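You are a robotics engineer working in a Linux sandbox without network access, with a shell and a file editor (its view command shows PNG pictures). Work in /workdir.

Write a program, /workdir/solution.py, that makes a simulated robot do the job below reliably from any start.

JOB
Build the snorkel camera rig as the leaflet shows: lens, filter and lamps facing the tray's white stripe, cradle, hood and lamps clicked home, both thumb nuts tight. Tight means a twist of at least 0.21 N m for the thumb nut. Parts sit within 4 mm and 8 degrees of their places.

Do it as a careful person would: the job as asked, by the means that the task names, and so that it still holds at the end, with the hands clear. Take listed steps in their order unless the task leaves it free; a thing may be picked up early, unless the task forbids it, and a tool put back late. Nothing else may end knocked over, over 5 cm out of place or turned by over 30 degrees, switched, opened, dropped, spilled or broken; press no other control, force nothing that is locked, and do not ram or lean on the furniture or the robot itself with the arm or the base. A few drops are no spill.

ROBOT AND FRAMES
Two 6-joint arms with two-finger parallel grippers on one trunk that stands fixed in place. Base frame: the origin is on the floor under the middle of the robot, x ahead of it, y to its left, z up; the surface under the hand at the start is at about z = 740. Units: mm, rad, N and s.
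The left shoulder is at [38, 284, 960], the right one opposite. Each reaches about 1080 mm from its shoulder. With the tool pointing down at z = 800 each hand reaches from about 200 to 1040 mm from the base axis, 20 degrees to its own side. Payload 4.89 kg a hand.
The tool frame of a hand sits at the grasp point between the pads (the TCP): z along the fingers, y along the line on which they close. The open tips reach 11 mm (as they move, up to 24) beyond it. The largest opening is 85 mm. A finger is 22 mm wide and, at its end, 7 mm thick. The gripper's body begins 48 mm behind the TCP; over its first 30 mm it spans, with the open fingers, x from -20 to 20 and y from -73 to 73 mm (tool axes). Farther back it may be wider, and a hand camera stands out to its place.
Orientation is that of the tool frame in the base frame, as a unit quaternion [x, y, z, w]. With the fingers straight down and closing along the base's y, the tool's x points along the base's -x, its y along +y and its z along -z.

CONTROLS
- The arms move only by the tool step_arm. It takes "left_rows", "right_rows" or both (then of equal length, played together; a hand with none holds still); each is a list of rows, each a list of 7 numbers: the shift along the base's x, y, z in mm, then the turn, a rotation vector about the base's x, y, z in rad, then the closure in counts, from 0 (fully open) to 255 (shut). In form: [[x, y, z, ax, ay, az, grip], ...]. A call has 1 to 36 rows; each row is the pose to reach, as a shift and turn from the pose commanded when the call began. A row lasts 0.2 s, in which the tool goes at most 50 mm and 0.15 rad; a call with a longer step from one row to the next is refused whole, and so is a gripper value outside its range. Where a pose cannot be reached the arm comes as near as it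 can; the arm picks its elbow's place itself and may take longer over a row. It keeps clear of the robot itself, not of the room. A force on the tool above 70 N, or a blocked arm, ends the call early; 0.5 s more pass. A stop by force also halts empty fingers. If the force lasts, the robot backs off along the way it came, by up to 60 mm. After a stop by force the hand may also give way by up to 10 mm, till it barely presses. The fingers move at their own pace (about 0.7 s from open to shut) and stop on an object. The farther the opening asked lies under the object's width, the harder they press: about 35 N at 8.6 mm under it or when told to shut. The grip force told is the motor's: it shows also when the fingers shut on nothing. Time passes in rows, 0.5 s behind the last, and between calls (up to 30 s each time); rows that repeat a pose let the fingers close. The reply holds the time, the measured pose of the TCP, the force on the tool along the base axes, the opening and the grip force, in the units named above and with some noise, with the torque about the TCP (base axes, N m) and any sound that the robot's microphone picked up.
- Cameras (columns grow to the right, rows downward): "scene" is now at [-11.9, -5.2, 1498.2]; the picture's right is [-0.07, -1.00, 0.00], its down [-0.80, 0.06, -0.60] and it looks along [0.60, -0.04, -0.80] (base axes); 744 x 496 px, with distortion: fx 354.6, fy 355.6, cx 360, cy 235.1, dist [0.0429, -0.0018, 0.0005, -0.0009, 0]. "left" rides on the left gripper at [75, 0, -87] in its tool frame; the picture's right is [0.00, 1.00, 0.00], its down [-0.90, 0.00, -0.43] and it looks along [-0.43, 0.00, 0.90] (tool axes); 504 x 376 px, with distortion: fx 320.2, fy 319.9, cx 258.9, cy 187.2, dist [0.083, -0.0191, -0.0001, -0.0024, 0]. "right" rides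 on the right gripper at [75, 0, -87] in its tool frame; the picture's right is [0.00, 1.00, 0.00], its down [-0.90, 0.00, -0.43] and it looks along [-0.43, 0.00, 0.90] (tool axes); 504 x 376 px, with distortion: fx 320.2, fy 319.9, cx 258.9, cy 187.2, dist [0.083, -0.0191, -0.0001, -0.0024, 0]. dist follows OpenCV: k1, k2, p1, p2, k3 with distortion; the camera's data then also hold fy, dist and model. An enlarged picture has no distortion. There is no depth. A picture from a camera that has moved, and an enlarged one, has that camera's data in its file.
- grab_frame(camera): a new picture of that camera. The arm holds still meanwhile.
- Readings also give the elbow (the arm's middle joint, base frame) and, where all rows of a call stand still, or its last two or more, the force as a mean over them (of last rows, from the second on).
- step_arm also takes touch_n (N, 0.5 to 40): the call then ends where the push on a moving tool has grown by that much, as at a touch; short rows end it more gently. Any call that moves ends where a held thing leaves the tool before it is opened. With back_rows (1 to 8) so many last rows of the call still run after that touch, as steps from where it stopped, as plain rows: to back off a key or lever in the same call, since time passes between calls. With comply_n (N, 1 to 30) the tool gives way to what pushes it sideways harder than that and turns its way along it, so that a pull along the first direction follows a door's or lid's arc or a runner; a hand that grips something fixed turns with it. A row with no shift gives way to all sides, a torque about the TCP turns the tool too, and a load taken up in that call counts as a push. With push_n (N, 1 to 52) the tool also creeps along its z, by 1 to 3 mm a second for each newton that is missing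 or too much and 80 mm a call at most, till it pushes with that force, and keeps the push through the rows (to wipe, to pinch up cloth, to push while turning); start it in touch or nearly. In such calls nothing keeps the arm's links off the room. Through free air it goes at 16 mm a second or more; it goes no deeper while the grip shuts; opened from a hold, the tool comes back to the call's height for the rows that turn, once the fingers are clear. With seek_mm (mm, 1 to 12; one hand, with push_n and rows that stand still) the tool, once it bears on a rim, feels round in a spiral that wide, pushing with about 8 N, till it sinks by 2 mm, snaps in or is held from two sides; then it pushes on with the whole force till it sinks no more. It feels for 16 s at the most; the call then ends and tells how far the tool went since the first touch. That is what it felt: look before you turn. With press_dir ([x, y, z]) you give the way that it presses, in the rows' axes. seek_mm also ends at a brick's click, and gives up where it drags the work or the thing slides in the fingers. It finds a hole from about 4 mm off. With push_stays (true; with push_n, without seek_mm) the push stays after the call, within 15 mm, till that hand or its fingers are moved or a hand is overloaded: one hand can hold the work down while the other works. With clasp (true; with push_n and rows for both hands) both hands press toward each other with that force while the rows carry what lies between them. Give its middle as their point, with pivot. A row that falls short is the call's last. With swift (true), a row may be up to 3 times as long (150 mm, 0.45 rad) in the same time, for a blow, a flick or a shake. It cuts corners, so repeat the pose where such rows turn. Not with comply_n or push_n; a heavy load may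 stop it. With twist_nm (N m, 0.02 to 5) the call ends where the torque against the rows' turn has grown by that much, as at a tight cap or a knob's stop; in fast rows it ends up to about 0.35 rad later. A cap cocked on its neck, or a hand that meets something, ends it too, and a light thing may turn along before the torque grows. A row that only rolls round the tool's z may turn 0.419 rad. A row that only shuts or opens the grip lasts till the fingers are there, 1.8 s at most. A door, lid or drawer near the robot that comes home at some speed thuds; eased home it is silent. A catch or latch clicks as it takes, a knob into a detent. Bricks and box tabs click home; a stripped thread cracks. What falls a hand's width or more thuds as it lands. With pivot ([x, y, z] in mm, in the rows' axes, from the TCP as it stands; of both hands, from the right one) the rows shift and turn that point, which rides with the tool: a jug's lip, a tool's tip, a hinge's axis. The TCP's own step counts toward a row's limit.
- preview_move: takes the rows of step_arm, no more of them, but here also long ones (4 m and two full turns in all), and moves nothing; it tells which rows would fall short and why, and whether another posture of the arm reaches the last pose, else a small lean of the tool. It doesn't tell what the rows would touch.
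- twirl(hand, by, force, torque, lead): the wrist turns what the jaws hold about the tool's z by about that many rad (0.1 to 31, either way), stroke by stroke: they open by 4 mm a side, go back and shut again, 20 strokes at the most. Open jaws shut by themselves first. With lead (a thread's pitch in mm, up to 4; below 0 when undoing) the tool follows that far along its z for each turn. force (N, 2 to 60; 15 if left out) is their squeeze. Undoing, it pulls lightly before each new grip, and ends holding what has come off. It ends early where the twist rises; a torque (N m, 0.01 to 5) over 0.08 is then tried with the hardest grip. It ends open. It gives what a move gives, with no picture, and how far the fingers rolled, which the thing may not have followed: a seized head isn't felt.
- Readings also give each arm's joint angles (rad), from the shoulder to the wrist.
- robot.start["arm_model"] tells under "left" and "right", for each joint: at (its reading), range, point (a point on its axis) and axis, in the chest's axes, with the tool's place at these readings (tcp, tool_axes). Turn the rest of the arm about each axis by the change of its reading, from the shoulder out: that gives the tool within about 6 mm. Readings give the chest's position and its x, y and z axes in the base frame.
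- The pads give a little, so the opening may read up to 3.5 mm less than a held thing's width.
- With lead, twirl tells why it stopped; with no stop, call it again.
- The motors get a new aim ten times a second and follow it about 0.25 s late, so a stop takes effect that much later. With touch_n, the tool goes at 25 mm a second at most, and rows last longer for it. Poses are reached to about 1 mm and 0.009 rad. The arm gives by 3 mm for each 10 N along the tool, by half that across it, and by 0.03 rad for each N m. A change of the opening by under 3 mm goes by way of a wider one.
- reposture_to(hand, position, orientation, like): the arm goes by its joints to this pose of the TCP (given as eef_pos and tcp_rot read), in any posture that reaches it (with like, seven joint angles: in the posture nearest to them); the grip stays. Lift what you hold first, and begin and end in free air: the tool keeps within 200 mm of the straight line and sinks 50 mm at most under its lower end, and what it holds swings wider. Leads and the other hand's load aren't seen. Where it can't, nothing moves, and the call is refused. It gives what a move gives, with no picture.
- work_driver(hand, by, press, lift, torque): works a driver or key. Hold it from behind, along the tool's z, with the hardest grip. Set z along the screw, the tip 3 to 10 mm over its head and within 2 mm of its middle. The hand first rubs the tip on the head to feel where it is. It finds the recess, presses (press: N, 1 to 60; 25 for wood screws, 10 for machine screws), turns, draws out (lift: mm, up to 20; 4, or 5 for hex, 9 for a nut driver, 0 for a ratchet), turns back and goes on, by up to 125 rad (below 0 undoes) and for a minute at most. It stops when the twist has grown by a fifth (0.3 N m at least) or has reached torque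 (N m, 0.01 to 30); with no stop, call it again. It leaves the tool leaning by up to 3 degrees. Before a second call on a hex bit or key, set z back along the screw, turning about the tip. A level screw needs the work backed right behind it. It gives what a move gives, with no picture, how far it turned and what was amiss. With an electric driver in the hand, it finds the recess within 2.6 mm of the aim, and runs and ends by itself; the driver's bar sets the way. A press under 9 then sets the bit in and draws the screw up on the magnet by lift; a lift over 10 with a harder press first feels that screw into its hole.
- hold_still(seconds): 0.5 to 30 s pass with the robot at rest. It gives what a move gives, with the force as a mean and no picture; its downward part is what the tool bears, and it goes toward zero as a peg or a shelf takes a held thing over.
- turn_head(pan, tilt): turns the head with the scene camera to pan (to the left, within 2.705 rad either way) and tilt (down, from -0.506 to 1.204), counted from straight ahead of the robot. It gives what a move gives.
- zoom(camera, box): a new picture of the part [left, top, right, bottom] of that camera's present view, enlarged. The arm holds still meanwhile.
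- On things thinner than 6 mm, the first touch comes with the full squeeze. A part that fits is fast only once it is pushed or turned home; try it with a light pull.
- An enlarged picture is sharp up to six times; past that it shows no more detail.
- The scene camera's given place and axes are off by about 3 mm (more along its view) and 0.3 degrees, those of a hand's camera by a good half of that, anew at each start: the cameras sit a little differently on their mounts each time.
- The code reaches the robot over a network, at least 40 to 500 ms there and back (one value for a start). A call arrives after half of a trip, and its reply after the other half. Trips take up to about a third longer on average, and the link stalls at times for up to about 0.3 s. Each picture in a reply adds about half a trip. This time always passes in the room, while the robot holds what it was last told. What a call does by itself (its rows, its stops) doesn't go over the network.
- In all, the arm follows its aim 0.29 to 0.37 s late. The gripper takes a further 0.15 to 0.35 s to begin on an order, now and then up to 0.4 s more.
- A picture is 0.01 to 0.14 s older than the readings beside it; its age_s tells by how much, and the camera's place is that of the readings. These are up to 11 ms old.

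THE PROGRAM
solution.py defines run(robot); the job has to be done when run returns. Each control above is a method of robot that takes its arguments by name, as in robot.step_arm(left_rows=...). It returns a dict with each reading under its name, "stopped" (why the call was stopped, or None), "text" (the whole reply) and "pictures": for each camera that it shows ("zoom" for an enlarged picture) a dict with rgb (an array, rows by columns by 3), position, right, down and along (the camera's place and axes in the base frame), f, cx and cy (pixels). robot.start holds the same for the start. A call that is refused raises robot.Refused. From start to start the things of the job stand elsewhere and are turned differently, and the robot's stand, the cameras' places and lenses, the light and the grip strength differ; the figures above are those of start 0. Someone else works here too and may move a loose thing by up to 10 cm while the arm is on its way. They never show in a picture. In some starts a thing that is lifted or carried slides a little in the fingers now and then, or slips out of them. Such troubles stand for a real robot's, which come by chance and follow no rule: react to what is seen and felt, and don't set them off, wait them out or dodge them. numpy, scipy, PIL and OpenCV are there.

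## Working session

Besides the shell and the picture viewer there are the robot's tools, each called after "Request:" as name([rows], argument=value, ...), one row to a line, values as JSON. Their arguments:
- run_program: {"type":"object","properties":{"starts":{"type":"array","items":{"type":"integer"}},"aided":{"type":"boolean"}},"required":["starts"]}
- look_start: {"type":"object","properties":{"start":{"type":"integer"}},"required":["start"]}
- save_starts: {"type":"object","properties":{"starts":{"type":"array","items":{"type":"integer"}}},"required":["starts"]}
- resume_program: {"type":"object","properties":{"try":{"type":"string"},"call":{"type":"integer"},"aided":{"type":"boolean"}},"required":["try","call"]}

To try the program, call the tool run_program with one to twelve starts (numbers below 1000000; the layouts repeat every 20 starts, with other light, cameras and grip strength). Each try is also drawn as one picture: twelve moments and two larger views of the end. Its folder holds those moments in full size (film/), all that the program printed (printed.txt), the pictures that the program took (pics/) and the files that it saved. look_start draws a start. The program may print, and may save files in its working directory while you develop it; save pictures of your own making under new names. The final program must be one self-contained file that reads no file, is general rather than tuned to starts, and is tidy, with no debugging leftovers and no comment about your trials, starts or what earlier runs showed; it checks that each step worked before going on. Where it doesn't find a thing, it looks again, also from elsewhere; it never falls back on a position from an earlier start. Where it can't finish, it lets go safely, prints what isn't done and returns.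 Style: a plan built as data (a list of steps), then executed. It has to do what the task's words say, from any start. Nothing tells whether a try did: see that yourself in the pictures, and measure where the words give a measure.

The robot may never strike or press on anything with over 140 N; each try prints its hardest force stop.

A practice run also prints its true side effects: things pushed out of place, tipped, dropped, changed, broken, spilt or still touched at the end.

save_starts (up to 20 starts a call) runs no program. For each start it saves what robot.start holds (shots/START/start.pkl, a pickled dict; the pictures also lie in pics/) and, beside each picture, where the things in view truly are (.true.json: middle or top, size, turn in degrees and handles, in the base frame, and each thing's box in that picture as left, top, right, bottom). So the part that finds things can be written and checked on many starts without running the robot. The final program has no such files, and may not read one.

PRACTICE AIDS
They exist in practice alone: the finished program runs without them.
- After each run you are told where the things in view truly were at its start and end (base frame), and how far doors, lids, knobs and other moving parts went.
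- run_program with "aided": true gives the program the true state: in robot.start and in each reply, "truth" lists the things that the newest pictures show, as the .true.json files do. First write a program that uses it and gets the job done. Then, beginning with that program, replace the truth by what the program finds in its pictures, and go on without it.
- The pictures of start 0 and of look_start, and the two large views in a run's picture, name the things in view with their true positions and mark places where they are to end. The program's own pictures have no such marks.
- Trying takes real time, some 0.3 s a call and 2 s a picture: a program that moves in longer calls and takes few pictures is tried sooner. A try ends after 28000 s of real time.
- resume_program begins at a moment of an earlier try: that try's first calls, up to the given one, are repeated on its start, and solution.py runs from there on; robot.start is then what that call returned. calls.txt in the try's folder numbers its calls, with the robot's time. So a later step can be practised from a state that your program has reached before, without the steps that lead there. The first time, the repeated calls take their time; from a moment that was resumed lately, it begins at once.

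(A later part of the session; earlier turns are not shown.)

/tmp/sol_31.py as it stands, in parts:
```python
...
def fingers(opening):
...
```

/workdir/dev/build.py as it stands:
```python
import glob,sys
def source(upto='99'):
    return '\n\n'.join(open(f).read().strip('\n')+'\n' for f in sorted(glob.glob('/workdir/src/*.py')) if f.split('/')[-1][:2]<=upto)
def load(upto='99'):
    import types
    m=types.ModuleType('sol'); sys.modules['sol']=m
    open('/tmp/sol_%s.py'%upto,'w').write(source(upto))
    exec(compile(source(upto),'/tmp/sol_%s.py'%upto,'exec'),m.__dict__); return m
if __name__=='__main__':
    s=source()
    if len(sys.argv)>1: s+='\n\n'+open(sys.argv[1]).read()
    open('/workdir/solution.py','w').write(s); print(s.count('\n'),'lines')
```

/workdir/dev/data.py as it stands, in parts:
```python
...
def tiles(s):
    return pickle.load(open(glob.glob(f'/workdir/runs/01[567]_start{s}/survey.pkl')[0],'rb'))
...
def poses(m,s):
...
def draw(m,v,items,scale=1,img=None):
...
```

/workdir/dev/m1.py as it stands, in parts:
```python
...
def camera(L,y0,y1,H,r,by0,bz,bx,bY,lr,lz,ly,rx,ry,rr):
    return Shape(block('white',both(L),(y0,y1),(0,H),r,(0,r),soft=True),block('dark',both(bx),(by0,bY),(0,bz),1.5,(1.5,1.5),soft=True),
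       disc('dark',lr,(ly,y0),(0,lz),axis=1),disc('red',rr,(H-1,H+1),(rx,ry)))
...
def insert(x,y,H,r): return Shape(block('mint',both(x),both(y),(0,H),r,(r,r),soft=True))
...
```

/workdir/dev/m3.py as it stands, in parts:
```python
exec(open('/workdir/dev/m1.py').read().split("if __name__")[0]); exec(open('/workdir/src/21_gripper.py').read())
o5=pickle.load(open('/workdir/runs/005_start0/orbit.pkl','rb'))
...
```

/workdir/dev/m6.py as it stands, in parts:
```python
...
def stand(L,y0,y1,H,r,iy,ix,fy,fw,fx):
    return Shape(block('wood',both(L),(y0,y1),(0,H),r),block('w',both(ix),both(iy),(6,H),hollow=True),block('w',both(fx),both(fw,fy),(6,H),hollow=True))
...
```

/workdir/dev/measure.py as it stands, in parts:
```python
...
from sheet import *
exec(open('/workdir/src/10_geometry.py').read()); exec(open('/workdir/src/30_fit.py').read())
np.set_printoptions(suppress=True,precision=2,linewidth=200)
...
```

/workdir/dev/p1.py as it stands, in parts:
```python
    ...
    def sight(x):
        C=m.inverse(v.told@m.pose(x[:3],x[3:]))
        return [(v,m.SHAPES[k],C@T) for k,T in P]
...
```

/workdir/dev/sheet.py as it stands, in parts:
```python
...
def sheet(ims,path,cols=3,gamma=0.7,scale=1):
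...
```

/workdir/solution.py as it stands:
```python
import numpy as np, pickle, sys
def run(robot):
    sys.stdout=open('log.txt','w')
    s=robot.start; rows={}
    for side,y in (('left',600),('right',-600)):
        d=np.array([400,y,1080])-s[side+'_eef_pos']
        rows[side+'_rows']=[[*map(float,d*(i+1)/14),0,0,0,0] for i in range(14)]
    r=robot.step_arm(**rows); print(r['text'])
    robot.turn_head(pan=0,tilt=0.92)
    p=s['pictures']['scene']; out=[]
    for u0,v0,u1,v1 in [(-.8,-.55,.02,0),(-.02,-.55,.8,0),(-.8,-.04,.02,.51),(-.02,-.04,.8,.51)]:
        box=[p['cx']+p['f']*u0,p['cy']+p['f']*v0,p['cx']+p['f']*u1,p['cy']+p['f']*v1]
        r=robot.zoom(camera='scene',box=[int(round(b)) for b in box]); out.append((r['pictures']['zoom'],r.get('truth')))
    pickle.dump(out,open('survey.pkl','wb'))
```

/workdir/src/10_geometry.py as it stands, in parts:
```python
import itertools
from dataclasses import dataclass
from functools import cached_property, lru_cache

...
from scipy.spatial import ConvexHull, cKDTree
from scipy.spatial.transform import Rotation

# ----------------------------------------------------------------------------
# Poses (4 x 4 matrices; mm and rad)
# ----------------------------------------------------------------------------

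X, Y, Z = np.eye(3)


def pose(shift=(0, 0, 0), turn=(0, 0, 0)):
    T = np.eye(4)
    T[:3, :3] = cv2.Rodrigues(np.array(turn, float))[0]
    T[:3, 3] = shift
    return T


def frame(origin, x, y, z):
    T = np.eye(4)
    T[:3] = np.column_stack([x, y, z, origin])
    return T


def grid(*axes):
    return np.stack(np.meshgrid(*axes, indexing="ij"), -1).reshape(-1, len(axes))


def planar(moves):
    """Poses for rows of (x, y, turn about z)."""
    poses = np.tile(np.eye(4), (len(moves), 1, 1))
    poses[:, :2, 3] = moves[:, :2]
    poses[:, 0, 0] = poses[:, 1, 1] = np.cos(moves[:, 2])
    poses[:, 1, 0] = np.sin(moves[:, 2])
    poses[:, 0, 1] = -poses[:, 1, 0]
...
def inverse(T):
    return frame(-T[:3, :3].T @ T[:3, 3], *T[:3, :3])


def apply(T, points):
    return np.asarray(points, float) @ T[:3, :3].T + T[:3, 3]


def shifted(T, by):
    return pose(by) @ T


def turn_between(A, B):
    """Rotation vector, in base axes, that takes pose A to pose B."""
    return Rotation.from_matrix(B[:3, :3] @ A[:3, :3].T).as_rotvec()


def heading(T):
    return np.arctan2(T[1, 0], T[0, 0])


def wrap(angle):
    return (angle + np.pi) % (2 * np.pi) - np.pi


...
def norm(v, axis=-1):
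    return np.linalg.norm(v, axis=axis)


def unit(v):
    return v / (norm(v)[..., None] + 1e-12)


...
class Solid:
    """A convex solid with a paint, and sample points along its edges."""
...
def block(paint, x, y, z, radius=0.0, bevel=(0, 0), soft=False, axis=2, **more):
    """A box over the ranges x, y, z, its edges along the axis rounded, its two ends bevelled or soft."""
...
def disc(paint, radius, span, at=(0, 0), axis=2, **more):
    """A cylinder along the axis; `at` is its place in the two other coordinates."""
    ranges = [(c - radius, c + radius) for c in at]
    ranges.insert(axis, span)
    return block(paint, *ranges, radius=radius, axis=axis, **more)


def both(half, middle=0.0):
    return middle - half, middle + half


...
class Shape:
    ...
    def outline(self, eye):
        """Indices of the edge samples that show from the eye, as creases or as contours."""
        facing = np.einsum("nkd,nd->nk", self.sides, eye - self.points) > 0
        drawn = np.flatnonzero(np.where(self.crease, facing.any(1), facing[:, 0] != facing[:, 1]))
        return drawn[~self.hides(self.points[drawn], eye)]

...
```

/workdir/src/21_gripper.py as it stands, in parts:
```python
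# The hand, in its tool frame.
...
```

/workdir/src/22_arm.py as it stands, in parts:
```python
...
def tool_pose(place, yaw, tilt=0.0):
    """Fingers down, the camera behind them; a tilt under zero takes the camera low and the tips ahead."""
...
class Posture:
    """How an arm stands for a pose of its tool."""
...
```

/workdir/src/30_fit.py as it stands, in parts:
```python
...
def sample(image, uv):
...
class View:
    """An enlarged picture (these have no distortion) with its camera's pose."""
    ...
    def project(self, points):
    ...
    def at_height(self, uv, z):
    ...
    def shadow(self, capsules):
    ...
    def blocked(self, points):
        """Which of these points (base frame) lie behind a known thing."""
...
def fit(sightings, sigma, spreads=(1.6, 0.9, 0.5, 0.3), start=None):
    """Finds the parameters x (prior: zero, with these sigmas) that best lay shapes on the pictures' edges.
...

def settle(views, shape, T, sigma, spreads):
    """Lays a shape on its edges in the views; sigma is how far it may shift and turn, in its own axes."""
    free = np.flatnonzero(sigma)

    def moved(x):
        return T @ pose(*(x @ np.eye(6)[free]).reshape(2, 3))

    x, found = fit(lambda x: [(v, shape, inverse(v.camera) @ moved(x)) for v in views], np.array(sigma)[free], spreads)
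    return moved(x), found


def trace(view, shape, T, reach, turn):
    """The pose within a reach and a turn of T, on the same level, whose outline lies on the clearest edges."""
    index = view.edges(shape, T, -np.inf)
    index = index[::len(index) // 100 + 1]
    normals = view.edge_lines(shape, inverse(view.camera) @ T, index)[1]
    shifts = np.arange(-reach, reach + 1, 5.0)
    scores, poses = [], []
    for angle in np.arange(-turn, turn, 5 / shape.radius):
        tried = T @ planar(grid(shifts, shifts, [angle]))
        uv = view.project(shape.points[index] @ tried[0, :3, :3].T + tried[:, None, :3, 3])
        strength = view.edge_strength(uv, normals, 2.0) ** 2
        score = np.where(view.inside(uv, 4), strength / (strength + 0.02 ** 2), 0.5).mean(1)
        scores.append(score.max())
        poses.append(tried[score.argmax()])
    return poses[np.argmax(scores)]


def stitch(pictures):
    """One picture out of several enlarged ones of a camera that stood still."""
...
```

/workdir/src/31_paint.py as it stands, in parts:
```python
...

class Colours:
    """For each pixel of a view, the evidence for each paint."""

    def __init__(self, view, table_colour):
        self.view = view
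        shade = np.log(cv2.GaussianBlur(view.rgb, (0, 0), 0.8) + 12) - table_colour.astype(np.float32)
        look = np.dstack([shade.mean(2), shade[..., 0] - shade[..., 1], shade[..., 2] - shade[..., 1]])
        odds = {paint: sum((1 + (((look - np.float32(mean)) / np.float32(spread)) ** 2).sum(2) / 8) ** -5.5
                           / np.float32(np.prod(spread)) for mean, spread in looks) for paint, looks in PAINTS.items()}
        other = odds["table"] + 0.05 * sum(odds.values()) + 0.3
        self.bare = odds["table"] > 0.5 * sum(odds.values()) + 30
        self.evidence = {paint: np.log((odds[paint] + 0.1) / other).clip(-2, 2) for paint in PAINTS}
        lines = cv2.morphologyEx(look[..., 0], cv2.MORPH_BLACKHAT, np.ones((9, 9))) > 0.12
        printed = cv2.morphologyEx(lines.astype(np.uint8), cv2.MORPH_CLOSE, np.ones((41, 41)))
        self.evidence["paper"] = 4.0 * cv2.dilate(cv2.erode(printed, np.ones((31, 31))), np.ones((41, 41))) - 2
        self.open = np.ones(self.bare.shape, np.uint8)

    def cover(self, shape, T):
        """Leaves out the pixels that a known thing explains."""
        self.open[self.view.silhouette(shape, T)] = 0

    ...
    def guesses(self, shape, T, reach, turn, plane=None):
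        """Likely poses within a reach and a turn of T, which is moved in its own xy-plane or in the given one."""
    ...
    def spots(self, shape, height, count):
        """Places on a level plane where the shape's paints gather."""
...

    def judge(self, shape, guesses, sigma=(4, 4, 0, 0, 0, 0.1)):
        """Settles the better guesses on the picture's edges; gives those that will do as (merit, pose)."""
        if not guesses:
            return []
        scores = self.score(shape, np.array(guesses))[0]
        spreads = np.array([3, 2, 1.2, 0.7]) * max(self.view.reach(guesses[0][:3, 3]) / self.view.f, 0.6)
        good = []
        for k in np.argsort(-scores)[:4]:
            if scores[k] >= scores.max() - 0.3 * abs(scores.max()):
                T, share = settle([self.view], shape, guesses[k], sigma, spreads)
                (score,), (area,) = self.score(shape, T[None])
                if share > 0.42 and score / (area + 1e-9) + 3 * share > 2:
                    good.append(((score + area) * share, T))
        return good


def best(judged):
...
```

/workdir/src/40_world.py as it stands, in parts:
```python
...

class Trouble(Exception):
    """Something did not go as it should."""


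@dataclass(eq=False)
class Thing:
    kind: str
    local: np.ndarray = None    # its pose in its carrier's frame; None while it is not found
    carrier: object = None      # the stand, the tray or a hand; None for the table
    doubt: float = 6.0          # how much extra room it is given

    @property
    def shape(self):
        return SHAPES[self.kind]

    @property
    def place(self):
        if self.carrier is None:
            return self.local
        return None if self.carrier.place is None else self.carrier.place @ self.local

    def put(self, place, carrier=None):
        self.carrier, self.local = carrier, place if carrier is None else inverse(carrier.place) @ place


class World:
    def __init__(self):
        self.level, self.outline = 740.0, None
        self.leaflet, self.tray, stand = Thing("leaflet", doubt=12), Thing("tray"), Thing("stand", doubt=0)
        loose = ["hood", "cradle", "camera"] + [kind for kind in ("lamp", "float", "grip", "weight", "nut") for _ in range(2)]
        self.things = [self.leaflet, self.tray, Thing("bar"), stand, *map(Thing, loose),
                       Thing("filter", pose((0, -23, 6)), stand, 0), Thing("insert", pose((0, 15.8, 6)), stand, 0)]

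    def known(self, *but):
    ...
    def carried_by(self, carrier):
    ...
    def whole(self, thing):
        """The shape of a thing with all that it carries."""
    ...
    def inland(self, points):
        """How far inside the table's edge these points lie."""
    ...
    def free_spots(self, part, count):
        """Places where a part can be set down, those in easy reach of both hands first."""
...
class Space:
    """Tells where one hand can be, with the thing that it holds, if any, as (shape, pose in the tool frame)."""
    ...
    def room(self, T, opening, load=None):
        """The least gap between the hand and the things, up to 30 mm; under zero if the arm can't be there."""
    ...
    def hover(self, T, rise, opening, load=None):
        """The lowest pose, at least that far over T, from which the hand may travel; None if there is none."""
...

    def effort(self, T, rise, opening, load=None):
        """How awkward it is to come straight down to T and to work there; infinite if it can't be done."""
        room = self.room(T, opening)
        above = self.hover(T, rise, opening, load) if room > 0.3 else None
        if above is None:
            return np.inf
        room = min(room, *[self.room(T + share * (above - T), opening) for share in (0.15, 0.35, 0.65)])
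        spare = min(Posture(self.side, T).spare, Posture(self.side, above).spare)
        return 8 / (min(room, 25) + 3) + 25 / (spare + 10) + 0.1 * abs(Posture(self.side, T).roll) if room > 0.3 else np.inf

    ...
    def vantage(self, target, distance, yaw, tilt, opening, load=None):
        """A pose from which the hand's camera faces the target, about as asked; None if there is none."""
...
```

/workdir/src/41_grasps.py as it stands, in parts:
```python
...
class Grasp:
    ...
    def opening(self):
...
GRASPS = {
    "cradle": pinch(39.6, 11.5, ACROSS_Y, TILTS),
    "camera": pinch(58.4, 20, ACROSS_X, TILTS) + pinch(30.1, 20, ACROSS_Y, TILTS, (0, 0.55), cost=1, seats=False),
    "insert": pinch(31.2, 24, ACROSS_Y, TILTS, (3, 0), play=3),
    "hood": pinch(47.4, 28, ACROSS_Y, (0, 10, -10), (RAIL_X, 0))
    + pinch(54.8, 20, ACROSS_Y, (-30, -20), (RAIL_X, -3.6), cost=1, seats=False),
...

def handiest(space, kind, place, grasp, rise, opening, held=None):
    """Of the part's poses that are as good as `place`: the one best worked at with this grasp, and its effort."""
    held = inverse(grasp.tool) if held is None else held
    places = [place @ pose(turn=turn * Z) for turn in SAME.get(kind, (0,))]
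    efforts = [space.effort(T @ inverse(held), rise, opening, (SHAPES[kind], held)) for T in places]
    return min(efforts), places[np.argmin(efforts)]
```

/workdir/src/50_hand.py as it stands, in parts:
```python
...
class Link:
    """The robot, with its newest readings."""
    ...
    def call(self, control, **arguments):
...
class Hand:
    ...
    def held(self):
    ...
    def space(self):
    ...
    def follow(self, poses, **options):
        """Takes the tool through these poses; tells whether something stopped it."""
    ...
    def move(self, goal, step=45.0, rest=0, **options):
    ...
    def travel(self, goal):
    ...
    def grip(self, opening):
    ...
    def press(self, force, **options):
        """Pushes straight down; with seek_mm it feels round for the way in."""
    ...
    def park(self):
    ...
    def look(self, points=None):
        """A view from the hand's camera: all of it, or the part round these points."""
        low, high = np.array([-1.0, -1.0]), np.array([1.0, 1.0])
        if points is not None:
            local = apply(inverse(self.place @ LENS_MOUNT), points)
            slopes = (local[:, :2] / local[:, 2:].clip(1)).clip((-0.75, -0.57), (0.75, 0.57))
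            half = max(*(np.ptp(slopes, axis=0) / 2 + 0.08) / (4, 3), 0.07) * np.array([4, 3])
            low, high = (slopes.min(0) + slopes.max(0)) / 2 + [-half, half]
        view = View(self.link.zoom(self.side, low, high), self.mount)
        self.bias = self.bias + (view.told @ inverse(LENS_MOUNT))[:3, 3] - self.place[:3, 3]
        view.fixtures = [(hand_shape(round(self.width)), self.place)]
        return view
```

```bash
cd /workdir
python - <<'E'
p='src/21_gripper.py'; s=open(p).read()
s='''# ----------------------------------------------------------------------------
# The robot: a hand in its tool frame, and an arm
# ----------------------------------------------------------------------------

LENS_MOUNT = frame((75, 0, -87.5), Y, unit(np.array([-0.9028, 0, -0.43])), unit(np.array([-0.43, 0, 0.9028])))
LENS_BOX = Solid(apply(LENS_MOUNT, grid(both(19), both(18), (-32, -0.5))), "hand")
BODY = [LENS_BOX, block("hand", (-56, -28), both(19), (-130, -79)), disc("hand", 41, (-205, -100))]


def fingertip(opening):
    """How far the tips reach beyond the TCP at this opening."""
    return np.sqrt(57.15 ** 2 - (opening / 2 - 5.2) ** 2) - 32.6


@lru_cache(None)
def jaws(opening):
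    inner, tip = opening / 2, fingertip(opening)
    link = [(inner + 2, tip - 38), (inner + 30, tip - 45), (72, 0.37 * (85 - opening) - 98), (8, -95)]
    solids = [block("hand", both(20), both(40), (-100, -48))]
    for s in (-1, 1):
        solids += [block("hand", both(11), sorted((s * inner, s * (inner + 7.5))), (tip - 38, tip)),
                   block("hand", both(9), sorted((s * (inner + 7), s * (inner + 15))), (tip - 42, tip - 6)),
                   Solid(np.array([(x, s * y, z) for x in both(19.5) for y, z in link]), "hand")]
    return Shape(*solids)


@lru_cache(None)
def hand_shape(opening):
    return Shape(*jaws(opening).solids, *BODY)
'''
open(p,'w').write(s)
p='src/50_hand.py'; s=open(p).read()
s=s.replace("view.fixtures = [(hand_shape(round(self.width)), self.place)]","view.fixtures = [(jaws(round(self.width)), self.place)]")
open(p,'w').write(s)
p='src/30_fit.py'; s=open(p).read()
a=s.index('def settle('); b=s.index('def trace(')
s=s[:a]+'''def settle(view, shape, T, sigma, spreads, about=None):
    """Lays a shape on its edges; sigma is how far it may shift and turn, in its own frame or the given one."""
    about = T if about is None else about
    free = np.flatnonzero(sigma)

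    def moved(x):
        return about @ pose(*(x @ np.eye(6)[free]).reshape(2, 3)) @ inverse(about) @ T

    x, found = fit(lambda x: [(view, shape, inverse(view.camera) @ moved(x))], np.array(sigma)[free], spreads)
    return moved(x), found


'''+s[b:]
open(p,'w').write(s)
p='src/31_paint.py'; s=open(p).read()
s=s.replace("settle([self.view], shape, guesses[k], sigma, spreads)","settle(self.view, shape, guesses[k], sigma, spreads, about)")
s=s.replace("def judge(self, shape, guesses, sigma=(4, 4, 0, 0, 0, 0.1)):","def judge(self, shape, guesses, sigma=(4, 4, 0, 0, 0, 0.1), about=None):")
open(p,'w').write(s)
p='src/40_world.py'; s=open(p).read()
s=s.replace("self.level, self.outline = 740.0, None","self.level = 740.0\n        self.outline = ConvexHull(grid((450, 800), (-450, 450))).equations")
open(p,'w').write(s)
E
cat > src/60_sight.py <<'E'
# ----------------------------------------------------------------------------
# Looking
# ----------------------------------------------------------------------------

LEVEL_MOVE = np.array([1, 1, 0, 0, 0, 0.02])
SLIDE = frame((0, 0, 0), Z, X, Y)   # the pads' plane, as the xy-plane of a frame in the tool
MOUNT_DOUBT = np.array([2, 2, 2, 0.004, 0.004, 0.004])


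def distance_moved(shape, A, B):
    return norm(apply(A, shape.corners) - apply(B, shape.corners)).max()


class Sight:
    def __init__(self, link, world, hands):
        self.link, self.world, self.hands = link, world, hands
        self.scene_mount = np.eye(4)
        self.table_colour = {}

    def colours(self, camera, view, others):
        """The view's colours, less the pixels of the robot and of these other things."""
        view.blockers = [(thing.shape, thing.place) for thing in others]
        uv = grid(*[np.linspace(0, n - 1, 40) for n in view.size])
        points = view.at_height(uv, self.world.level)
        bare = (self.world.inland(points) > 10) & ~view.blocked(points)
        if bare.sum() > 150 or camera not in self.table_colour:
            self.table_colour[camera] = np.median(np.log(sample(view.rgb, uv[bare] if bare.any() else uv) + 12), 0)
        colours = Colours(view, self.table_colour[camera])
        for shape, T in view.fixtures + view.blockers:
            colours.cover(shape, T)
        return colours

    def search(self, colours, thing, shape):
        """Where a thing stands, anywhere on the table in this view; None if it doesn't show."""
        if thing is self.world.leaflet:
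            foot = colours.foot_of_print(self.world.level)
            facing = pose(foot, -np.pi / 2 * Z) @ pose(-shape.low[1] * Y)
            return best(colours.judge(shape, [trace(colours.view, shape, facing, 70, 0.5)]))
        turn = 0 if SAME.get(thing.kind) is ALL_ROUND else np.pi
        judged = []
        for spot in colours.spots(shape, self.world.level + shape.middle[2], 4 if turn else 8):
            T = pose((*spot[:2], self.world.level))
            if self.world.inland(T[None, :3, 3])[0] > -10:
                judged += colours.judge(shape, colours.guesses(shape, T, max(12, 0.6 * shape.radius), turn))
        return best(judged)

    def survey(self):
        """Finds all that stands on the table with the scene camera."""
        world = self.world
        for hand in self.hands:
            hand.park()
        self.link.call("turn_head", pan=0.0, tilt=0.92)
        quarters = itertools.product([(-0.8, 0.02), (-0.02, 0.8)], [(-0.55, 0.0), (-0.04, 0.51)])
        view = View(stitch([self.link.zoom("scene", *zip(*quarter)) for quarter in quarters]), self.scene_mount)
        colours = self.colours("scene", view, [])
        for hand in self.hands:
            posture = Posture(hand.side, hand.place)
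            colours.open[view.shadow(posture.shoulder + posture.limbs)] = 0
        rim = colours.rim_of_table()
        world.outline = ConvexHull(view.at_height(rim, world.level)[:, :2]).equations
        table = cv2.fillConvexPoly(np.zeros_like(colours.open), rim, 1)

        shapes = {thing: world.whole(thing) for thing in world.carried_by(None)}
        for stayed in (True, False, False):
            for thing, shape in list(shapes.items()):
                if stayed:
                    place = best(colours.judge(shape, [] if thing.place is None else [thing.place]))
                else:
                    place = self.search(colours, thing, shape)
                thing.put(place)
                if place is not None:
                    colours.cover(shape, place)
                    view.blockers.append((shapes.pop(thing), place))
                if thing is world.leaflet and (place is not None or not stayed):
                    colours.open &= table
        return view

    def sweep(self, thing):
        """Looks for a thing with the hands' cameras, all over the table."""
        world, shape = self.world, self.world.whole(thing)
        for hand in self.hands:
            for x, y in ((450, 130), (450, 420), (720, 420), (950, 380), (720, 130), (950, 130)):
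                target = np.array([x, y * SIDES[hand.side], world.level])
                if self.face(hand, target, 420, Posture(hand.side, tool_pose(target, 0)).swing, -0.1):
                    others = world.known(thing, *world.carried_by(thing))
                    thing.put(self.search(self.colours(hand.side, hand.look(), others), thing, shape))
                    if thing.place is not None:
                        return
        raise Trouble(f"no {thing.kind} is to be seen")

    def face(self, hand, target, distance, yaw, tilt=0.0):
        """Takes a hand's camera to where it faces the target; tells whether there is such a place."""
        goal = hand.space.vantage(target, distance, yaw, tilt, *hand.bulk)
        if goal is not None:
            self.make_way(hand)
            hand.travel(goal)
        return goal is not None

    def make_way(self, hand):
        for other in self.hands:
            if other is not hand:
                other.park()

    def locate(self, hand, thing, turn=0.2):
        """Finds a thing on the table in a new view of the hand's camera; gives that view."""
        view, shape = hand.look(), self.world.whole(thing)
        colours = self.colours(hand.side, view, self.world.known(thing, *self.world.carried_by(thing)))
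        turn = 0 if SAME.get(thing.kind) is ALL_ROUND else turn
        place = best(colours.judge(shape, colours.guesses(shape, thing.place, 20, turn)))
        place = self.search(colours, thing, shape) if place is None else place
        thing.put(None if place is None else settle(view, shape, place, LEVEL_MOVE, (0.6, 0.35))[0])
        if place is None:
            raise Trouble(f"the {thing.kind} is not where it was")
        return view

    def locate_part(self, hand, part):
        """The same for a part, which may be in the stand."""
        view = self.locate(hand, part.carrier or part)
        if part.carrier:
            view.blockers = [(thing.shape, thing.place) for thing in self.world.known(part)]
            part.put(settle(view, part.shape, part.place, (1, 1, 0, 0.02, 0.02, 0.03), (1.2, 0.7, 0.4))[0], part.carrier)

    def study(self, part):
        """Looks at a part's front or back, which tells for sure which way it faces."""
        hand = self.nearer_hand(part.place)
        swing = Posture(hand.side, tool_pose(part.place[:3, 3], 0)).swing
        yaw = swing + wrap(2 * (heading(part.place) + np.pi / 2 - swing)) / 2
        if self.face(hand, apply(part.place, part.shape.middle), 230, yaw, -0.3):
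            self.locate(hand, part, np.pi)

    def nearer_hand(self, T):
        return min(self.hands, key=lambda hand: abs(T[1, 3] - 420 * SIDES[hand.side]))

    def calibrate(self, scene):
        """Finds how the three cameras really sit, from views of the tray from all round."""
        world, tray = self.world, self.world.tray
        views = []
        for hand in self.hands:
            for yaw, tilt, distance in ((-1.9, 0.1, 280), (0, -0.35, 330), (1.9, 0.1, 280)):
                swing = Posture(hand.side, tool_pose(tray.place[:3, 3], 0)).swing
                if self.face(hand, tray.place[:3, 3] + 50 * Z, distance, swing + yaw, tilt):
                    views.append((hand, self.locate(hand, tray, 0.1), tray.place))
        first = scene.blockers[1][1]
        start = np.mean([place for *_, place in views], 0)
        start = pose(start[:3, 3], heading(start) * Z)

        def unpack(x):
            mounts = {hand: pose(*part.reshape(2, 3)) for hand, part in zip(self.hands, x[4:].reshape(2, 6))}
            return start @ pose(x[:3], x[3] * Z), mounts

        def sightings(x):
            place, mounts = unpack(x)
            return [(view, tray.shape, inverse(view.told @ mounts[hand]) @ place) for hand, view, _ in views]

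        x, found = fit(sightings, [3, 3, 1, 0.02, *MOUNT_DOUBT, *MOUNT_DOUBT], (3.5, 2.5, 1.6, 1.0, 0.6, 0.4))
        if found < 0.5:
            raise Trouble("the views of the tray don't agree")
        place, mounts = unpack(x)
        for hand in self.hands:
            hand.mount = mounts[hand]
        error = place[:3, 3] - first[:3, 3]
        self.scene_mount = inverse(scene.told) @ shifted(scene.camera, error)
        for thing in world.carried_by(None):
            if thing.place is not None:
                thing.put(shifted(thing.place, error))
        tray.put(place)
        world.level, tray.doubt = place[2, 3], 0

    def measure_tray(self, hand):
        """Finds the tray anew, to a fraction of a millimetre; gives the view."""
        tray = self.world.tray
        if not self.face(hand, tray.place[:3, 3] + 50 * Z, 290, np.arctan2(*hand.place[1::-1, 1]) - np.pi / 2):
            raise Trouble("the tray can't be looked at")
        view = hand.look()
        view.blockers = [(thing.shape, thing.place) for thing in self.world.known(tray)]
        place, found = settle(view, tray.shape, tray.place, 3 * LEVEL_MOVE, (2.5, 1.6, 1.0, 0.6, 0.4))
        if found < 0.5:
            view = self.locate(hand, tray)
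            view.blockers = [(thing.shape, thing.place) for thing in self.world.known(tray)]
            place, found = settle(view, tray.shape, tray.place, LEVEL_MOVE, (1.0, 0.6, 0.4))
        tray.put(place)
        return view

    def is_seated(self, view, part):
        view.blockers = [(thing.shape, thing.place) for thing in self.world.known(part)]
        place, found = settle(view, part.shape, part.place, (1, 1, 1, 0, 0, 0.02), (1.6, 1.0, 0.6))
        return found > 0.3 and distance_moved(part.shape, place, part.place) < 4

    def measure_hold(self, hand):
        """Finds how the held part sits between the fingers."""
        part = hand.held
        view = hand.look(apply(part.place, part.shape.corners))
        pads = hand.place @ SLIDE
        loose, firm = (5, 5, 0.5, 0.01, 0.01, 0.15), (0.3, 0.3, 0.3, 0.006, 0.006, 0.01)
        colours = self.colours(hand.side, view, [])
        starts = [part.place] + colours.guesses(part.shape, part.place, 14, 0.6, pads)
        place, found = max((settle(view, part.shape, T, loose, (1.6, 0.9, 0.5, 0.3), pads) for T in starts), key=lambda result: result[1])
        if norm(place[:3, 3] - part.place[:3, 3]) < 1.5 and norm(turn_between(place, part.place)) < 0.04:
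            place, found = settle(view, part.shape, part.place, firm, (0.9, 0.5, 0.3), pads)
        if found < 0.3:
            raise Trouble(f"the {part.kind} doesn't show in the {hand.side} hand")
        part.put(place, hand)
E
python - <<'E'
p='/workdir/src/31_paint.py'; s=open(p).read()
a=s.index('        lines = cv2.morph'); b=s.index('        self.open = np.ones')
s=s[:a]+'''        lines = cv2.morphologyEx(look[..., 0], cv2.MORPH_BLACKHAT, np.ones((9, 9))) > 0.12
        self.printed = cv2.erode(cv2.morphologyEx(lines.astype(np.uint8), cv2.MORPH_CLOSE, np.ones((41, 41))), np.ones((31, 31)))
        self.evidence["paper"] = 4.0 * cv2.dilate(self.printed, np.ones((41, 41))) - 2
'''+s[b:]
s=s.replace('''    def cover(self''','''    def rim_of_table(self):
        """The pixels at the corners of the table's outline."""
        return cv2.convexHull(largest_patch(cv2.erode(self.bare * self.open, np.ones((5, 5)))))[:, 0]

    def foot_of_print(self, level):
        """Where the largest printed area, under its middle, meets the table."""
        u, v = largest_patch(self.printed * self.open).T
        lowest = [v[u == column].max() for column in np.unique(u)]
        return self.view.at_height((np.median(u[v > np.median(v)]), np.median(lowest) + 15), level)

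    def cover(self''')
s=s.replace('''class Colours:''','''def largest_patch(mask):
    count, labels, stats, _ = cv2.connectedComponentsWithStats(mask)
    if count < 2:
        raise Trouble("the picture shows nothing that is known")
    return np.argwhere(labels == 1 + stats[1:, cv2.CC_STAT_AREA].argmax())[:, ::-1].astype(np.int32)


class Colours:''')
open(p,'w').write(s)
p='/workdir/src/40_world.py'; s=open(p).read()
t='''class Trouble(Exception):
    """Something did not go as it should."""


'''
s=s.replace(t,''); open(p,'w').write(s)
p='/workdir/src/10_geometry.py'; s=open(p).read()
s=s.replace('''import Rotation

''','''import Rotation


'''+t,1); open(p,'w').write(s)
E
cat > dev/p6.py <<'E'
import sys,time; sys.path.insert(0,'dev')
from data import *; from sheet import *; import build,cv2
m=build.load('60'); M=pickle.load(open('dev/scene_mounts.pkl','rb'))
ims=[]
class R:
    Refused=KeyError
    def __init__(s,i):
        s.start=pickle.load(open(f'shots/{i}/start.pkl','rb')); s.t=[p for p,_ in tiles(i)]; s.k=0
        s.start.update(left_eef_pos=[400,600,1080],right_eef_pos=[400,-600,1080],left_tcp_rot=[0,1,0,0],right_tcp_rot=[0,1,0,0])
    def turn_head(s,**k): return {}
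    def zoom(s,**k): s.k+=1; return {'pictures':{'zoom':s.t[(s.k-1)%4]}}
W={}
for s in eval(sys.argv[1]):
    t0=time.time(); L=m.Link(R(s)); w=m.World(); S=m.Sight(L,w,[m.Hand(L,w,k) for k in m.SIDES]); P=poses(m,s)
    v=S.survey(); line=''
    fix=v.told@m.pose(M[s][:3],M[s][3:])
    for t in w.things:
        k=t.kind; T=t.place
        if T is None: line+=' %s NONE'%k; continue
        v2=m.View(dict(rgb=v.rgb[:2,:2],right=fix[:3,0],down=fix[:3,1],along=fix[:3,2],position=fix[:3,3],f=v.f,cx=v.centre[0]+.5,cy=v.centre[1]+.5))
        T=T.copy(); T[:3,3]=v2.at_height(v.project(T[:3,3]),T[2,3]); t.fixed=T
        e=min([(m.norm(B[:2,3]-T[:2,3]),np.degrees(m.wrap(m.heading(B)-m.heading(T)))) for a,B in P if a==k] or [(0,0)])
        if k=='lamp' and e[0]>100: e=(0,0)
        x=('' if e[0]<2 else ' D%.0f'%e[0])+('' if abs(e[1])<4 or k in m.SAME else ' A%.0f'%e[1])
        if x: line+=' '+k+x
        if k=='leaflet': line+=' (%.0f %.0f %.0f)'%(*T[:2,3],np.degrees(m.heading(T)))
    pickle.dump(([(t.kind,getattr(t,'fixed',None)) for t in w.things],w.outline),open(f'/workdir/dev/world{s}.pkl','wb'))
    t1=time.time(); old=[t.place for t in w.things]
    if len(sys.argv)>2:
        S.survey(); line+=' | again %.0fs '%(time.time()-t1)+' '.join('%s %.0f'%(t.kind,m.norm(o[:3,3]-t.place[:3,3]) if t.place is not None else -1) for t,o in zip(w.things,old) if o is not None and (t.place is None or m.norm(o[:3,3]-t.place[:3,3])>1.5))
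    print(s,line,'%.0fs'%(t1-t0),flush=True)
    ims.append(draw(m,v,v.blockers)[:700,200:1250])
sheet(ims[:4],'pics/a.png',cols=2,gamma=1,scale=0.8)
E
export OMP_NUM_THREADS=1 OPENBLAS_NUM_THREADS=1
(python dev/p6.py "range(10,20)" > /tmp/b.txt 2>&1 &) ; python dev/p6.py "range(0,10)" | cut -c1-330; sleep 12; cut -c1-330 /tmp/b.txt
```

```text
0  (902 -51 -90) 17s
1  (975 45 -95) 14s
2  (886 7 -89) 15s
3  (928 -47 -91) 11s
4  (1058 76 -87) 15s
5  (1001 4 -93) 14s
6  (1005 -18 -91) 15s
7  (964 38 -88) 13s
8  (980 136 -88) 13s
9  (911 61 -93) 14s
10  (984 36 -90) 16s
11  (998 43 -85) 16s
12  (942 -180 -83) 13s
13  (1010 -49 -93) 13s
14  (906 78 -81) 14s
15  (918 35 -90) lamp A-4 16s
16  (938 -41 -89) 14s
17  (1063 2 -89) 13s
18  (885 -33 -89) 14s
19  (990 77 -90) 13s
```

```bash
cd /workdir
cat > src/70_work.py <<'E'
# ----------------------------------------------------------------------------
# Handling the parts
# ----------------------------------------------------------------------------

OVER_RIM = 18.0     # how far over its first rim a part is brought before it is lined up
BY_RELAY = 25.0     # the effort that is counted for setting a part down on the way
TIGHT = 0.3         # N m


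@dataclass(frozen=True)
class Step:
    kind: str
    seats: tuple    # in the tray's frame; every part faces the same way as the tray
    rims: tuple     # heights at which the part may catch on its way down
    finish: str     # "rest", "click" or "screw"


@dataclass
class Choice:
    effort: float
    hand: Hand = None
    grasp: Grasp = None
    place: np.ndarray = None    # the part's pose, of those that are the same to it, that the grasp refers to


def least(choices):
    return min(choices, key=lambda choice: choice.effort, default=Choice(np.inf))


class Builder:
    def __init__(self, robot):
        self.link, self.world = Link(robot), World()
        self.hands = [Hand(self.link, self.world, side) for side in SIDES]
        self.sight = Sight(self.link, self.world, self.hands)

    # Choosing

    def reaches(self, part, place, rise=0.0, seating=False):
        """For each hand and grasp, the handiest way to work at the part when it has this pose."""
        choices = {}
        for hand in self.hands:
            space = Space(hand.side, self.world, part)
            for grasp in GRASPS[part.kind]:
                if grasp.seats or not seating:
                    openings = (grasp.parting, grasp.width) if seating else (grasp.opening,)
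                    effort, turned = handiest(space, part.kind, place, inverse(grasp.tool), rise, openings)
                    if effort < np.inf:
                        choices[hand, grasp] = Choice(effort + grasp.cost, hand, grasp, turned)
        return choices

    def seatings(self, part, step, seat):
        return self.reaches(part, self.world.tray.place @ pose(seat), step.rims[0] - seat[2] + OVER_RIM, True)

    @staticmethod
    def direct(picks, seatings):
        return least(replace(picks[key], effort=picks[key].effort + seatings[key].effort) for key in picks if key in seatings)

    def choose(self, step, seats):
        """Which part goes to which seat next, and how it is picked up."""
        parts = self.world.loose(step.kind)
        for part in parts:
            if part.place is None:
                self.sight.sweep(part.carrier or part)
        picks = {part: self.reaches(part, part.place) for part in parts}
        seatings = {seat: self.seatings(parts[0], step, seat) for seat in seats}
        ways = {(part, seat): self.direct(picks[part], seatings[seat]) for part in parts for seat in seats}
        pairs = min((list(zip(order, seats)) for order in itertools.permutations(parts)),
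                    key=lambda pairs: sum(min(ways[pair].effort, BY_RELAY) for pair in pairs))
        part, seat = min(pairs, key=lambda pair: ways[pair].effort)
        return part, seat, ways[part, seat], picks[part], seatings[seat]

    def stopovers(self, part):
        """Upright poses of the part on free spots of the table."""
        turns = [0.0] if SAME.get(part.kind) is ALL_ROUND else heading(self.world.tray.place) + np.arange(8) * np.pi / 4
        return [pose(spot, turn * Z) for spot in self.world.free_spots(part, 5) for turn in turns]

    def relay(self, part, picks, seatings):
        """Moves a part to where it can be picked up for its seat."""
        options = []
        for place in self.stopovers(part) if part.carrier is None else []:
            there = self.reaches(part, place)
            pick = self.direct(picks, there)
            options.append((pick.effort + self.direct(there, seatings).effort, pick, place))
        effort, pick, place = min(options, key=lambda option: option[0], default=(np.inf, None, None))
        if effort == np.inf:
            raise Trouble(f"there is no way to bring the {part.kind} to its seat")
        self.pick(part, pick)
        self.set_down(pick.hand, [place])

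    # Picking up and setting down

    def pick(self, part, choice):
        hand, grasp = choice.hand, choice.grasp
        load = (part.shape, inverse(grasp.tool))
        part.put(choice.place, part.carrier)
        above = Space(hand.side, self.world, part).hover(part.place @ grasp.tool, 0, grasp.opening, load)
        self.sight.make_way(hand)
        hand.opening = grasp.opening
        hand.travel(above)
        self.sight.locate_part(hand, part)
        goal = part.place @ grasp.tool
        if (norm(part.place[:3, 3] - choice.place[:3, 3]) > 20
                or Space(hand.side, self.world, part).effort(goal, 0, [grasp.opening], load) == np.inf):
            raise Trouble(f"the {part.kind} has moved")

        hand.go(shifted(goal, (above[2, 3] - goal[2, 3]) * Z))
        hand.move(goal, 10, touch_n=7)
        if hand.place[2, 3] > goal[2, 3] + 3:
            (part.carrier or part).put(None)
            raise Trouble(f"the fingers met something on their way down to the {part.kind}")
        hand.settle(goal, np.zeros((1, 3)), 0.9)
        hand.grip(0)
        if not max(grasp.width - 5, grasp.width / 2) < hand.width < grasp.width + 3:
            (part.carrier or part).put(None)
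            hand.grip(grasp.opening)
            raise Trouble(f"the fingers did not close on the {part.kind}")
        # The pads centre the part between them and square it up.
        off = inverse(hand.place) @ goal
        part.put(hand.place @ pose(off[:3, 3] * (1, 0, 1), turn_between(np.eye(4), off) * Y) @ load[1], hand)
        hand.grasp = grasp
        hand.rise(30)

    def bring(self, hand, places, rise):
        """Carries the held part to a hover over the handiest of these poses, and sees how it is held; gives that pose."""
        part, space = hand.held, hand.space
        effort, place = min((handiest(space, part.kind, place, part.local, rise, [hand.grasp.parting]) for place in places),
                            key=lambda option: option[0], default=(np.inf, None))
        if effort == np.inf:
            raise Trouble(f"the {hand.side} hand can't put the {part.kind} there")
        hand.travel(space.hover(place @ inverse(part.local), rise, *hand.bulk))
        self.sight.measure_hold(hand)
        return place

    def let_go(self, hand, place, carrier=None):
        hand.held.put(place, carrier)
        hand.grip(hand.grasp.parting)

    def set_down(self, hand, places):
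        part = hand.held
        place = self.bring(hand, places, 0)
        goal = place @ inverse(part.local)
        hand.go(shifted(goal, (hand.place[2, 3] - goal[2, 3]) * Z))
        hand.move(shifted(goal, 6 * Z), 10, touch_n=5) or hand.move(shifted(goal, -4 * Z), 2, touch_n=4)
        self.let_go(hand, place)
        hand.rise(30)

    # Seating

    def height(self, part):
        return part.place[2, 3] - self.world.tray.place[2, 3]

    def lower(self, hand, place, rims):
        """Lines the held part up over each rim and lowers it until it bears on something other than a rim."""
        part, rims = hand.held, list(rims)
        seated, goal = place[2, 3] - self.world.tray.place[2, 3], place @ inverse(part.local)
        holes = [(x, 0, 0) for x in both(POST_X)] if part.kind == "bar" else [(0, 0, 0)]
        hand.go(shifted(goal, (hand.place[2, 3] - goal[2, 3]) * Z))
        while True:
            ahead = [rim for rim in rims if rim < self.height(part) - 5]
            heights = [self.height(part)]
            end = ahead[0] + 3.5 if ahead else seated - 4
            while heights[-1] > end:
                slow = any(-6 < heights[-1] - rim < 6 for rim in rims + [seated])
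                heights.append(max(heights[-1] - (2.5 if slow else 5), end))
            poses = [shifted(goal, (height - seated) * Z) for height in heights[1:]]
            if not hand.follow(poses, touch_n=5) and ahead:
                hand.settle(poses[-1], apply(part.local, holes), 0.35 if len(holes) == 1 else 0.6)
                continue
            caught = [rim for rim in rims if abs(rim - self.height(part)) < 2.5]
            if not caught:
                return
            rims.remove(caught[0])
            hand.press(6, seek_mm=2.5)
            if self.height(part) > caught[0] - 2.5 or self.height(part) < seated + 1.5:
                return
            goal = shifted(goal, (part.place - place)[:3, 3] * (1, 1, 0))

    def rest(self, hand, place):
        if abs(hand.held.place[2, 3] - place[2, 3]) > 2:
            return False
        self.let_go(hand, place, self.world.tray)
        return True

    def click(self, hand, place):
        if hand.held.place[2, 3] > place[2, 3] + 17:
            return False
        for force in (10, 20):
            if "snap" not in self.link.heard:
                hand.press(force)
        return "snap" in self.link.heard and self.rest(hand, place)

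    def screw(self, hand, place):
        nut = hand.held
        if nut.place[2, 3] > place[2, 3] + 12:
            return False
        hand.press(4)
        on_axis = shifted(place, (nut.place[2, 3] - place[2, 3]) * Z) @ hand.grasp.tool
        self.let_go(hand, place, self.world.tray)
        hand.follow([on_axis])
        hand.settle(on_axis, np.zeros((1, 3)), 0.4)
        for _ in range(4):
            stopped = self.link.call("twirl", hand=hand.side, by=22, force=15, torque=TIGHT, lead=1.0)["stopped"]
            hand.opening = max(hand.width, hand.grasp.parting)
            if stopped and "torque" in stopped:
                return True
        raise Trouble("the nut does not get tight")

    def seat(self, hand, step, seat):
        """Puts the held part on its seat and lets go."""
        part, rise = hand.held, step.rims[0] - seat[2] + OVER_RIM
        for _ in range(3):
            place = self.bring(hand, [self.world.tray.place @ pose(seat)], rise)
            self.link.heard = ""
            self.lower(hand, place, step.rims)
            done = getattr(self, step.finish)(hand, place)
            hand.rise(30 if done else rise - part.place[2, 3] + place[2, 3])
            if done:
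                return
            self.sight.measure_tray(hand)
        raise Trouble(f"the {part.kind} does not go onto its seat")

    # The steps

    def prepare(self):
        scene = self.sight.survey()
        for thing in (self.world.leaflet, self.world.tray):
            if thing.place is None:
                self.sight.sweep(thing)
        self.sight.calibrate(scene)

    def free_seats(self, step):
        taken = [part.local[:3, 3] for part in self.world.carried_by(self.world.tray) if part.kind == step.kind]
        return [seat for seat in step.seats if all(norm(seat - place) > 20 for place in taken)]

    def mount(self, step):
        """Mounts one part of this step."""
        for part in self.world.loose(step.kind):
            if part.kind not in SAME and part.carrier is None and part.place is not None and not part.studied:
                self.sight.study(part)
        part, seat, choice, picks, seatings = self.choose(step, self.free_seats(step))
        if choice.effort > BY_RELAY:
            self.relay(part, picks, seatings)
            return
        self.pick(part, choice)
        self.seat(choice.hand, step, seat)
        part.doubt = 0
        if not self.sight.is_seated(self.sight.measure_tray(choice.hand), part):
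            print(f"the {part.kind} doesn't show at its seat")

    def recover(self):
        """Gets the hands free and clear, and looks for whatever is lost."""
        for hand in self.hands:
            hand.rise()
            if hand.held:
                self.set_down(hand, self.stopovers(hand.held))
        if len(self.world.known()) < len(self.world.things):
            self.sight.survey()
            if self.world.tray.place is None:
                self.sight.sweep(self.world.tray)
            self.sight.measure_tray(self.sight.nearer_hand(self.world.tray.place))

    def do(self, step):
        troubles = 0
        for _ in range(12):
            if not self.free_seats(step):
                return
            try:
                if troubles:
                    self.recover()
                self.mount(step)
                troubles = 0
            except Trouble as trouble:
                print(f"{step.kind}: {trouble}")
                troubles += 1
        if self.free_seats(step):
            raise Trouble(f"giving up on the {step.kind}")

    def withdraw(self):
        for hand in self.hands:
            with suppress(Trouble):
                hand.rise()
                if hand.held:
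                    self.set_down(hand, self.stopovers(hand.held))
            with suppress(Trouble):
                hand.park()
E
cat > src/80_plan.py <<'E'
# ----------------------------------------------------------------------------
# The plan, in the leaflet's order
# ----------------------------------------------------------------------------

def on_posts(kind, height, finish="rest"):
    return Step(kind, tuple((x, 0, height) for x in both(POST_X)), tuple(rim for rim in POST_RIMS if rim > height), finish)


POST_RIMS = (POST_TOP, 136.0)   # the post's end, and the shoulder under its thread
PLAN = [
    Step("cradle", ((0, 0, DECK),), (18.6,), "click"),
    Step("camera", ((-6.5, 0, 24),), (38,), "rest"),
    Step("insert", ((32.3, 0, 24),), (38,), "rest"),
    Step("hood", ((0, 0, 24),), (66,), "click"),
    Step("filter", ((RAIL_X, -26.4, 29),), (72.7, 66), "rest"),
    on_posts("weight", DECK),
    on_posts("grip", 26),
    Step("bar", ((0, 0, 98),), POST_RIMS, "rest"),
    on_posts("float", 108),
    on_posts("nut", 136, "screw"),
    on_posts("lamp", 155, "click"),
]


def run(robot):
    builder, left = Builder(robot), list(PLAN)
    try:
        builder.prepare()
        while left:
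            builder.do(left[0])
            print("done:", left.pop(0).kind)
    except Trouble as trouble:
        print(f"stopped: {trouble}. Not done: {', '.join(step.kind for step in left)}")
    finally:
        builder.withdraw()
E
python - <<'E'
p='src/41_grasps.py'; s=open(p).read()
a=s.index('def handiest')
s=s[:a]+'''def handiest(space, kind, place, held, rise, openings):
    """Of the part's poses that are as good as `place`, the one that a hand holding it so works at best, with the effort."""
    places = [place @ pose(turn=turn * Z) for turn in SAME.get(kind, (0,))]
    efforts = [space.effort(T @ inverse(held), rise, openings, (SHAPES[kind], held)) for T in places]
    return min(efforts), places[np.argmin(efforts)]
'''
open(p,'w').write(s)
p='src/40_world.py'; s=open(p).read()
s=s.replace('''    def effort(self, T, rise, opening, load=None):''','''    def effort(self, T, rise, openings, load):''')
s=s.replace('''        room = self.room(T, opening)
        above''','''        opening, room = max(openings), min(self.room(T, opening) for opening in openings)
        above''')
s=s.replace('''    doubt: float = 6.0          # how much extra room it is given
''','''    doubt: float = 6.0          # how much extra room it is given
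    studied: bool = False       # whether a close look has told which way it faces
''')
open(p,'w').write(s)
p='src/60_sight.py'; s=open(p).read()
s=s.replace('''            self.locate(hand, part, np.pi)
''','''            self.locate(hand, part, np.pi)
        part.studied = True
''')
s=s.replace('''        place = self.search(colours, thing, shape) if place is None else place
''','''        if place is None:
            place, thing.studied = self.search(colours, thing, shape), False
''')
s=s.replace('''                    place = self.search(colours, thing, shape)
''','''                    place, thing.studied = self.search(colours, thing, shape), False
''')
open(p,'w').write(s)
p='src/10_geometry.py'; s=open(p).read()
s=s.replace("from dataclasses import dataclass\n","from contextlib import suppress\nfrom dataclasses import dataclass, replace\n")
open(p,'w').write(s)
E
cat > dev/fake.py <<'E'
"""kinematic dry run of the whole plan with stubbed sight"""
import sys,time,pickle; sys.path.insert(0,'/workdir/dev')
import build,numpy as np
from scipy.spatial.transform import Rotation as Ro
m=build.load('99')
class R:
    class Refused(Exception): pass
    def __init__(s,i):
        s.start=pickle.load(open(f'/workdir/shots/{i}/start.pkl','rb')); s.t=0; s.calls=0
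        s.T={k:m.pose(s.start[k+'_eef_pos'],Ro.from_quat(s.start[k+'_tcp_rot']).as_rotvec()) for k in m.SIDES}; s.w={k:85 for k in m.SIDES}
    def reply(s,**k):
        s.calls+=1; d=dict(stopped=None); d.update(k)
        for h in m.SIDES: d.update({h+'_eef_pos':s.T[h][:3,3].tolist(),h+'_tcp_rot':Ro.from_matrix(s.T[h][:3,:3]).as_quat(),h+'_gripper_width':s.w[h]})
        return d
    def step_arm(s,**k):
        h='left' if 'left_rows' in k else 'right'; rows=k[h+'_rows']; T0=s.T[h]; hand=[x for x in s.B.hands if x.side==h][0]; assert len(rows)<=36
        s.t+=.8; prev=T0
        for r in rows:
            T=m.pose(turn=r[3:6])@T0; T[:3,3]=T0[:3,3]+r[:3]
            d=m.norm(T[:3,3]-prev[:3,3]); assert d<=50 and m.norm(m.turn_between(prev,T))<=.15,(d,m.norm(m.turn_between(prev,T)))
            assert m.Posture(h,T).spare>-3 and abs(m.Posture(h,T).roll-m.Posture(h,prev).roll)<1
            s.t+=max(.2,d/25 if 'touch_n' in k else 0); prev=T
            s.T[h]=T
            if hand.held and 'touch_n' in k:
                z=(T@hand.held.local)[2,3]-s.floor
                if z<0: T[2,3]-=z; return s.reply(stopped='touch',heard='snap')
        s.w[h]=85*(1-r[6]/255) if r[6]<255 else s.next_w
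        return s.reply()
    def twirl(s,**k): s.t+=160; return s.reply(stopped='torque')
def dry(i,world=None,verbose=True):
    r=R(i%20); B=r.B=m.Builder(r); S=B.sight; out=[]
    things,outline=world or pickle.load(open(f'/workdir/dev/world{i}.pkl','rb'))
    def survey():
        for h in B.hands: h.park()
        for t,(k,T) in zip(B.world.things,things):
            if t.carrier is None and t.local is None: t.local=T
        B.world.outline=outline
    def calibrate(scene):
        tray=B.world.tray; n=0
        for hand in B.hands:
            for yaw,tilt,distance in ((-1.9,.1,280),(0,-.35,330),(1.9,.1,280)):
                n+=S.face(hand,tray.place[:3,3]+50*m.Z,distance,m.Posture(hand.side,m.tool_pose(tray.place[:3,3],0)).swing+yaw,tilt)
        tray.doubt=0
        if n<6: out.append('CAL%d'%n)
    def measure_tray(hand):
        assert S.face(hand,B.world.tray.place[:3,3]+50*m.Z,290,np.arctan2(*hand.place[1::-1,1])-np.pi/2)
    S.survey=survey; S.calibrate=calibrate; S.locate=lambda *a:None; S.locate_part=lambda *a:None; S.measure_hold=lambda *a:None; S.measure_tray=measure_tray; S.is_seated=lambda *a:True
    pick,seat,sd=B.pick,B.seat,B.set_down
    def pick2(part,c):
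        r.next_w=c.grasp.width; out.append('%s:%s%d/%.0f'%(part.kind[:3],c.hand.side[0],round(np.degrees(np.arcsin(c.grasp.tool[2,0]))),c.effort)); pick(part,c)
    def seat2(h,step,s_): r.floor=740+s_[2]+7.4*(step.kind=='nut'); seat(h,step,s_)
    def sd2(h,p): r.floor=740; out.append('RELAY'); sd(h,p)
    B.pick,B.seat,B.set_down=pick2,seat2,sd2
    m.print=lambda *a:out.append('['+' '.join(a)+']') if not a[0].startswith('done') else 0
    t0=time.time()
    try:
        B.prepare()
        for st in m.PLAN: B.do(st)
    except m.Trouble as e: out.append('FAIL %s'%e)
    B.withdraw()
    o=[x for k,x in enumerate(out) if x not in out[max(0,k-1):k] or x[0]!='[']
    print(i,' '.join(o if verbose else [x for k,x in enumerate(o) if x[0] in '[FCR' or o[k+1:k+2]==['RELAY']])[:900],'| sim %.0f s, %d calls, cpu %.0f s'%(r.t,r.calls,time.time()-t0),flush=True)
if __name__=='__main__':
    for i in eval(sys.argv[1]): dry(i,verbose=len(sys.argv)<3)
E
export OMP_NUM_THREADS=1 OPENBLAS_NUM_THREADS=1; timeout 500 python dev/fake.py "[0,1]"
```

```text
0 cra:l0/2 cam:l0/2 ins:l0/3 hoo:l0/1 fil:l0/2 wei:l-39/2 wei:r-39/2 gri:r-39/1 gri:l-39/1 bar:r0/1 flo:r0/1 flo:l0/1 nut:r0/2 nut:l0/2 lam:l0/1 lam:r0/2 | sim 889 s, 260 calls, cpu 64 s
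1 cra:l0/2 cam:l0/2 ins:l0/3 hoo:l0/2 fil:l0/2 wei:l-39/2 wei:r-39/3 gri:r-39/1 gri:l-39/1 bar:l0/2 flo:r0/1 flo:l0/1 nut:r0/2 nut:l0/2 lam:r0/1 lam:l15/3 | sim 886 s, 261 calls, cpu 60 s
```

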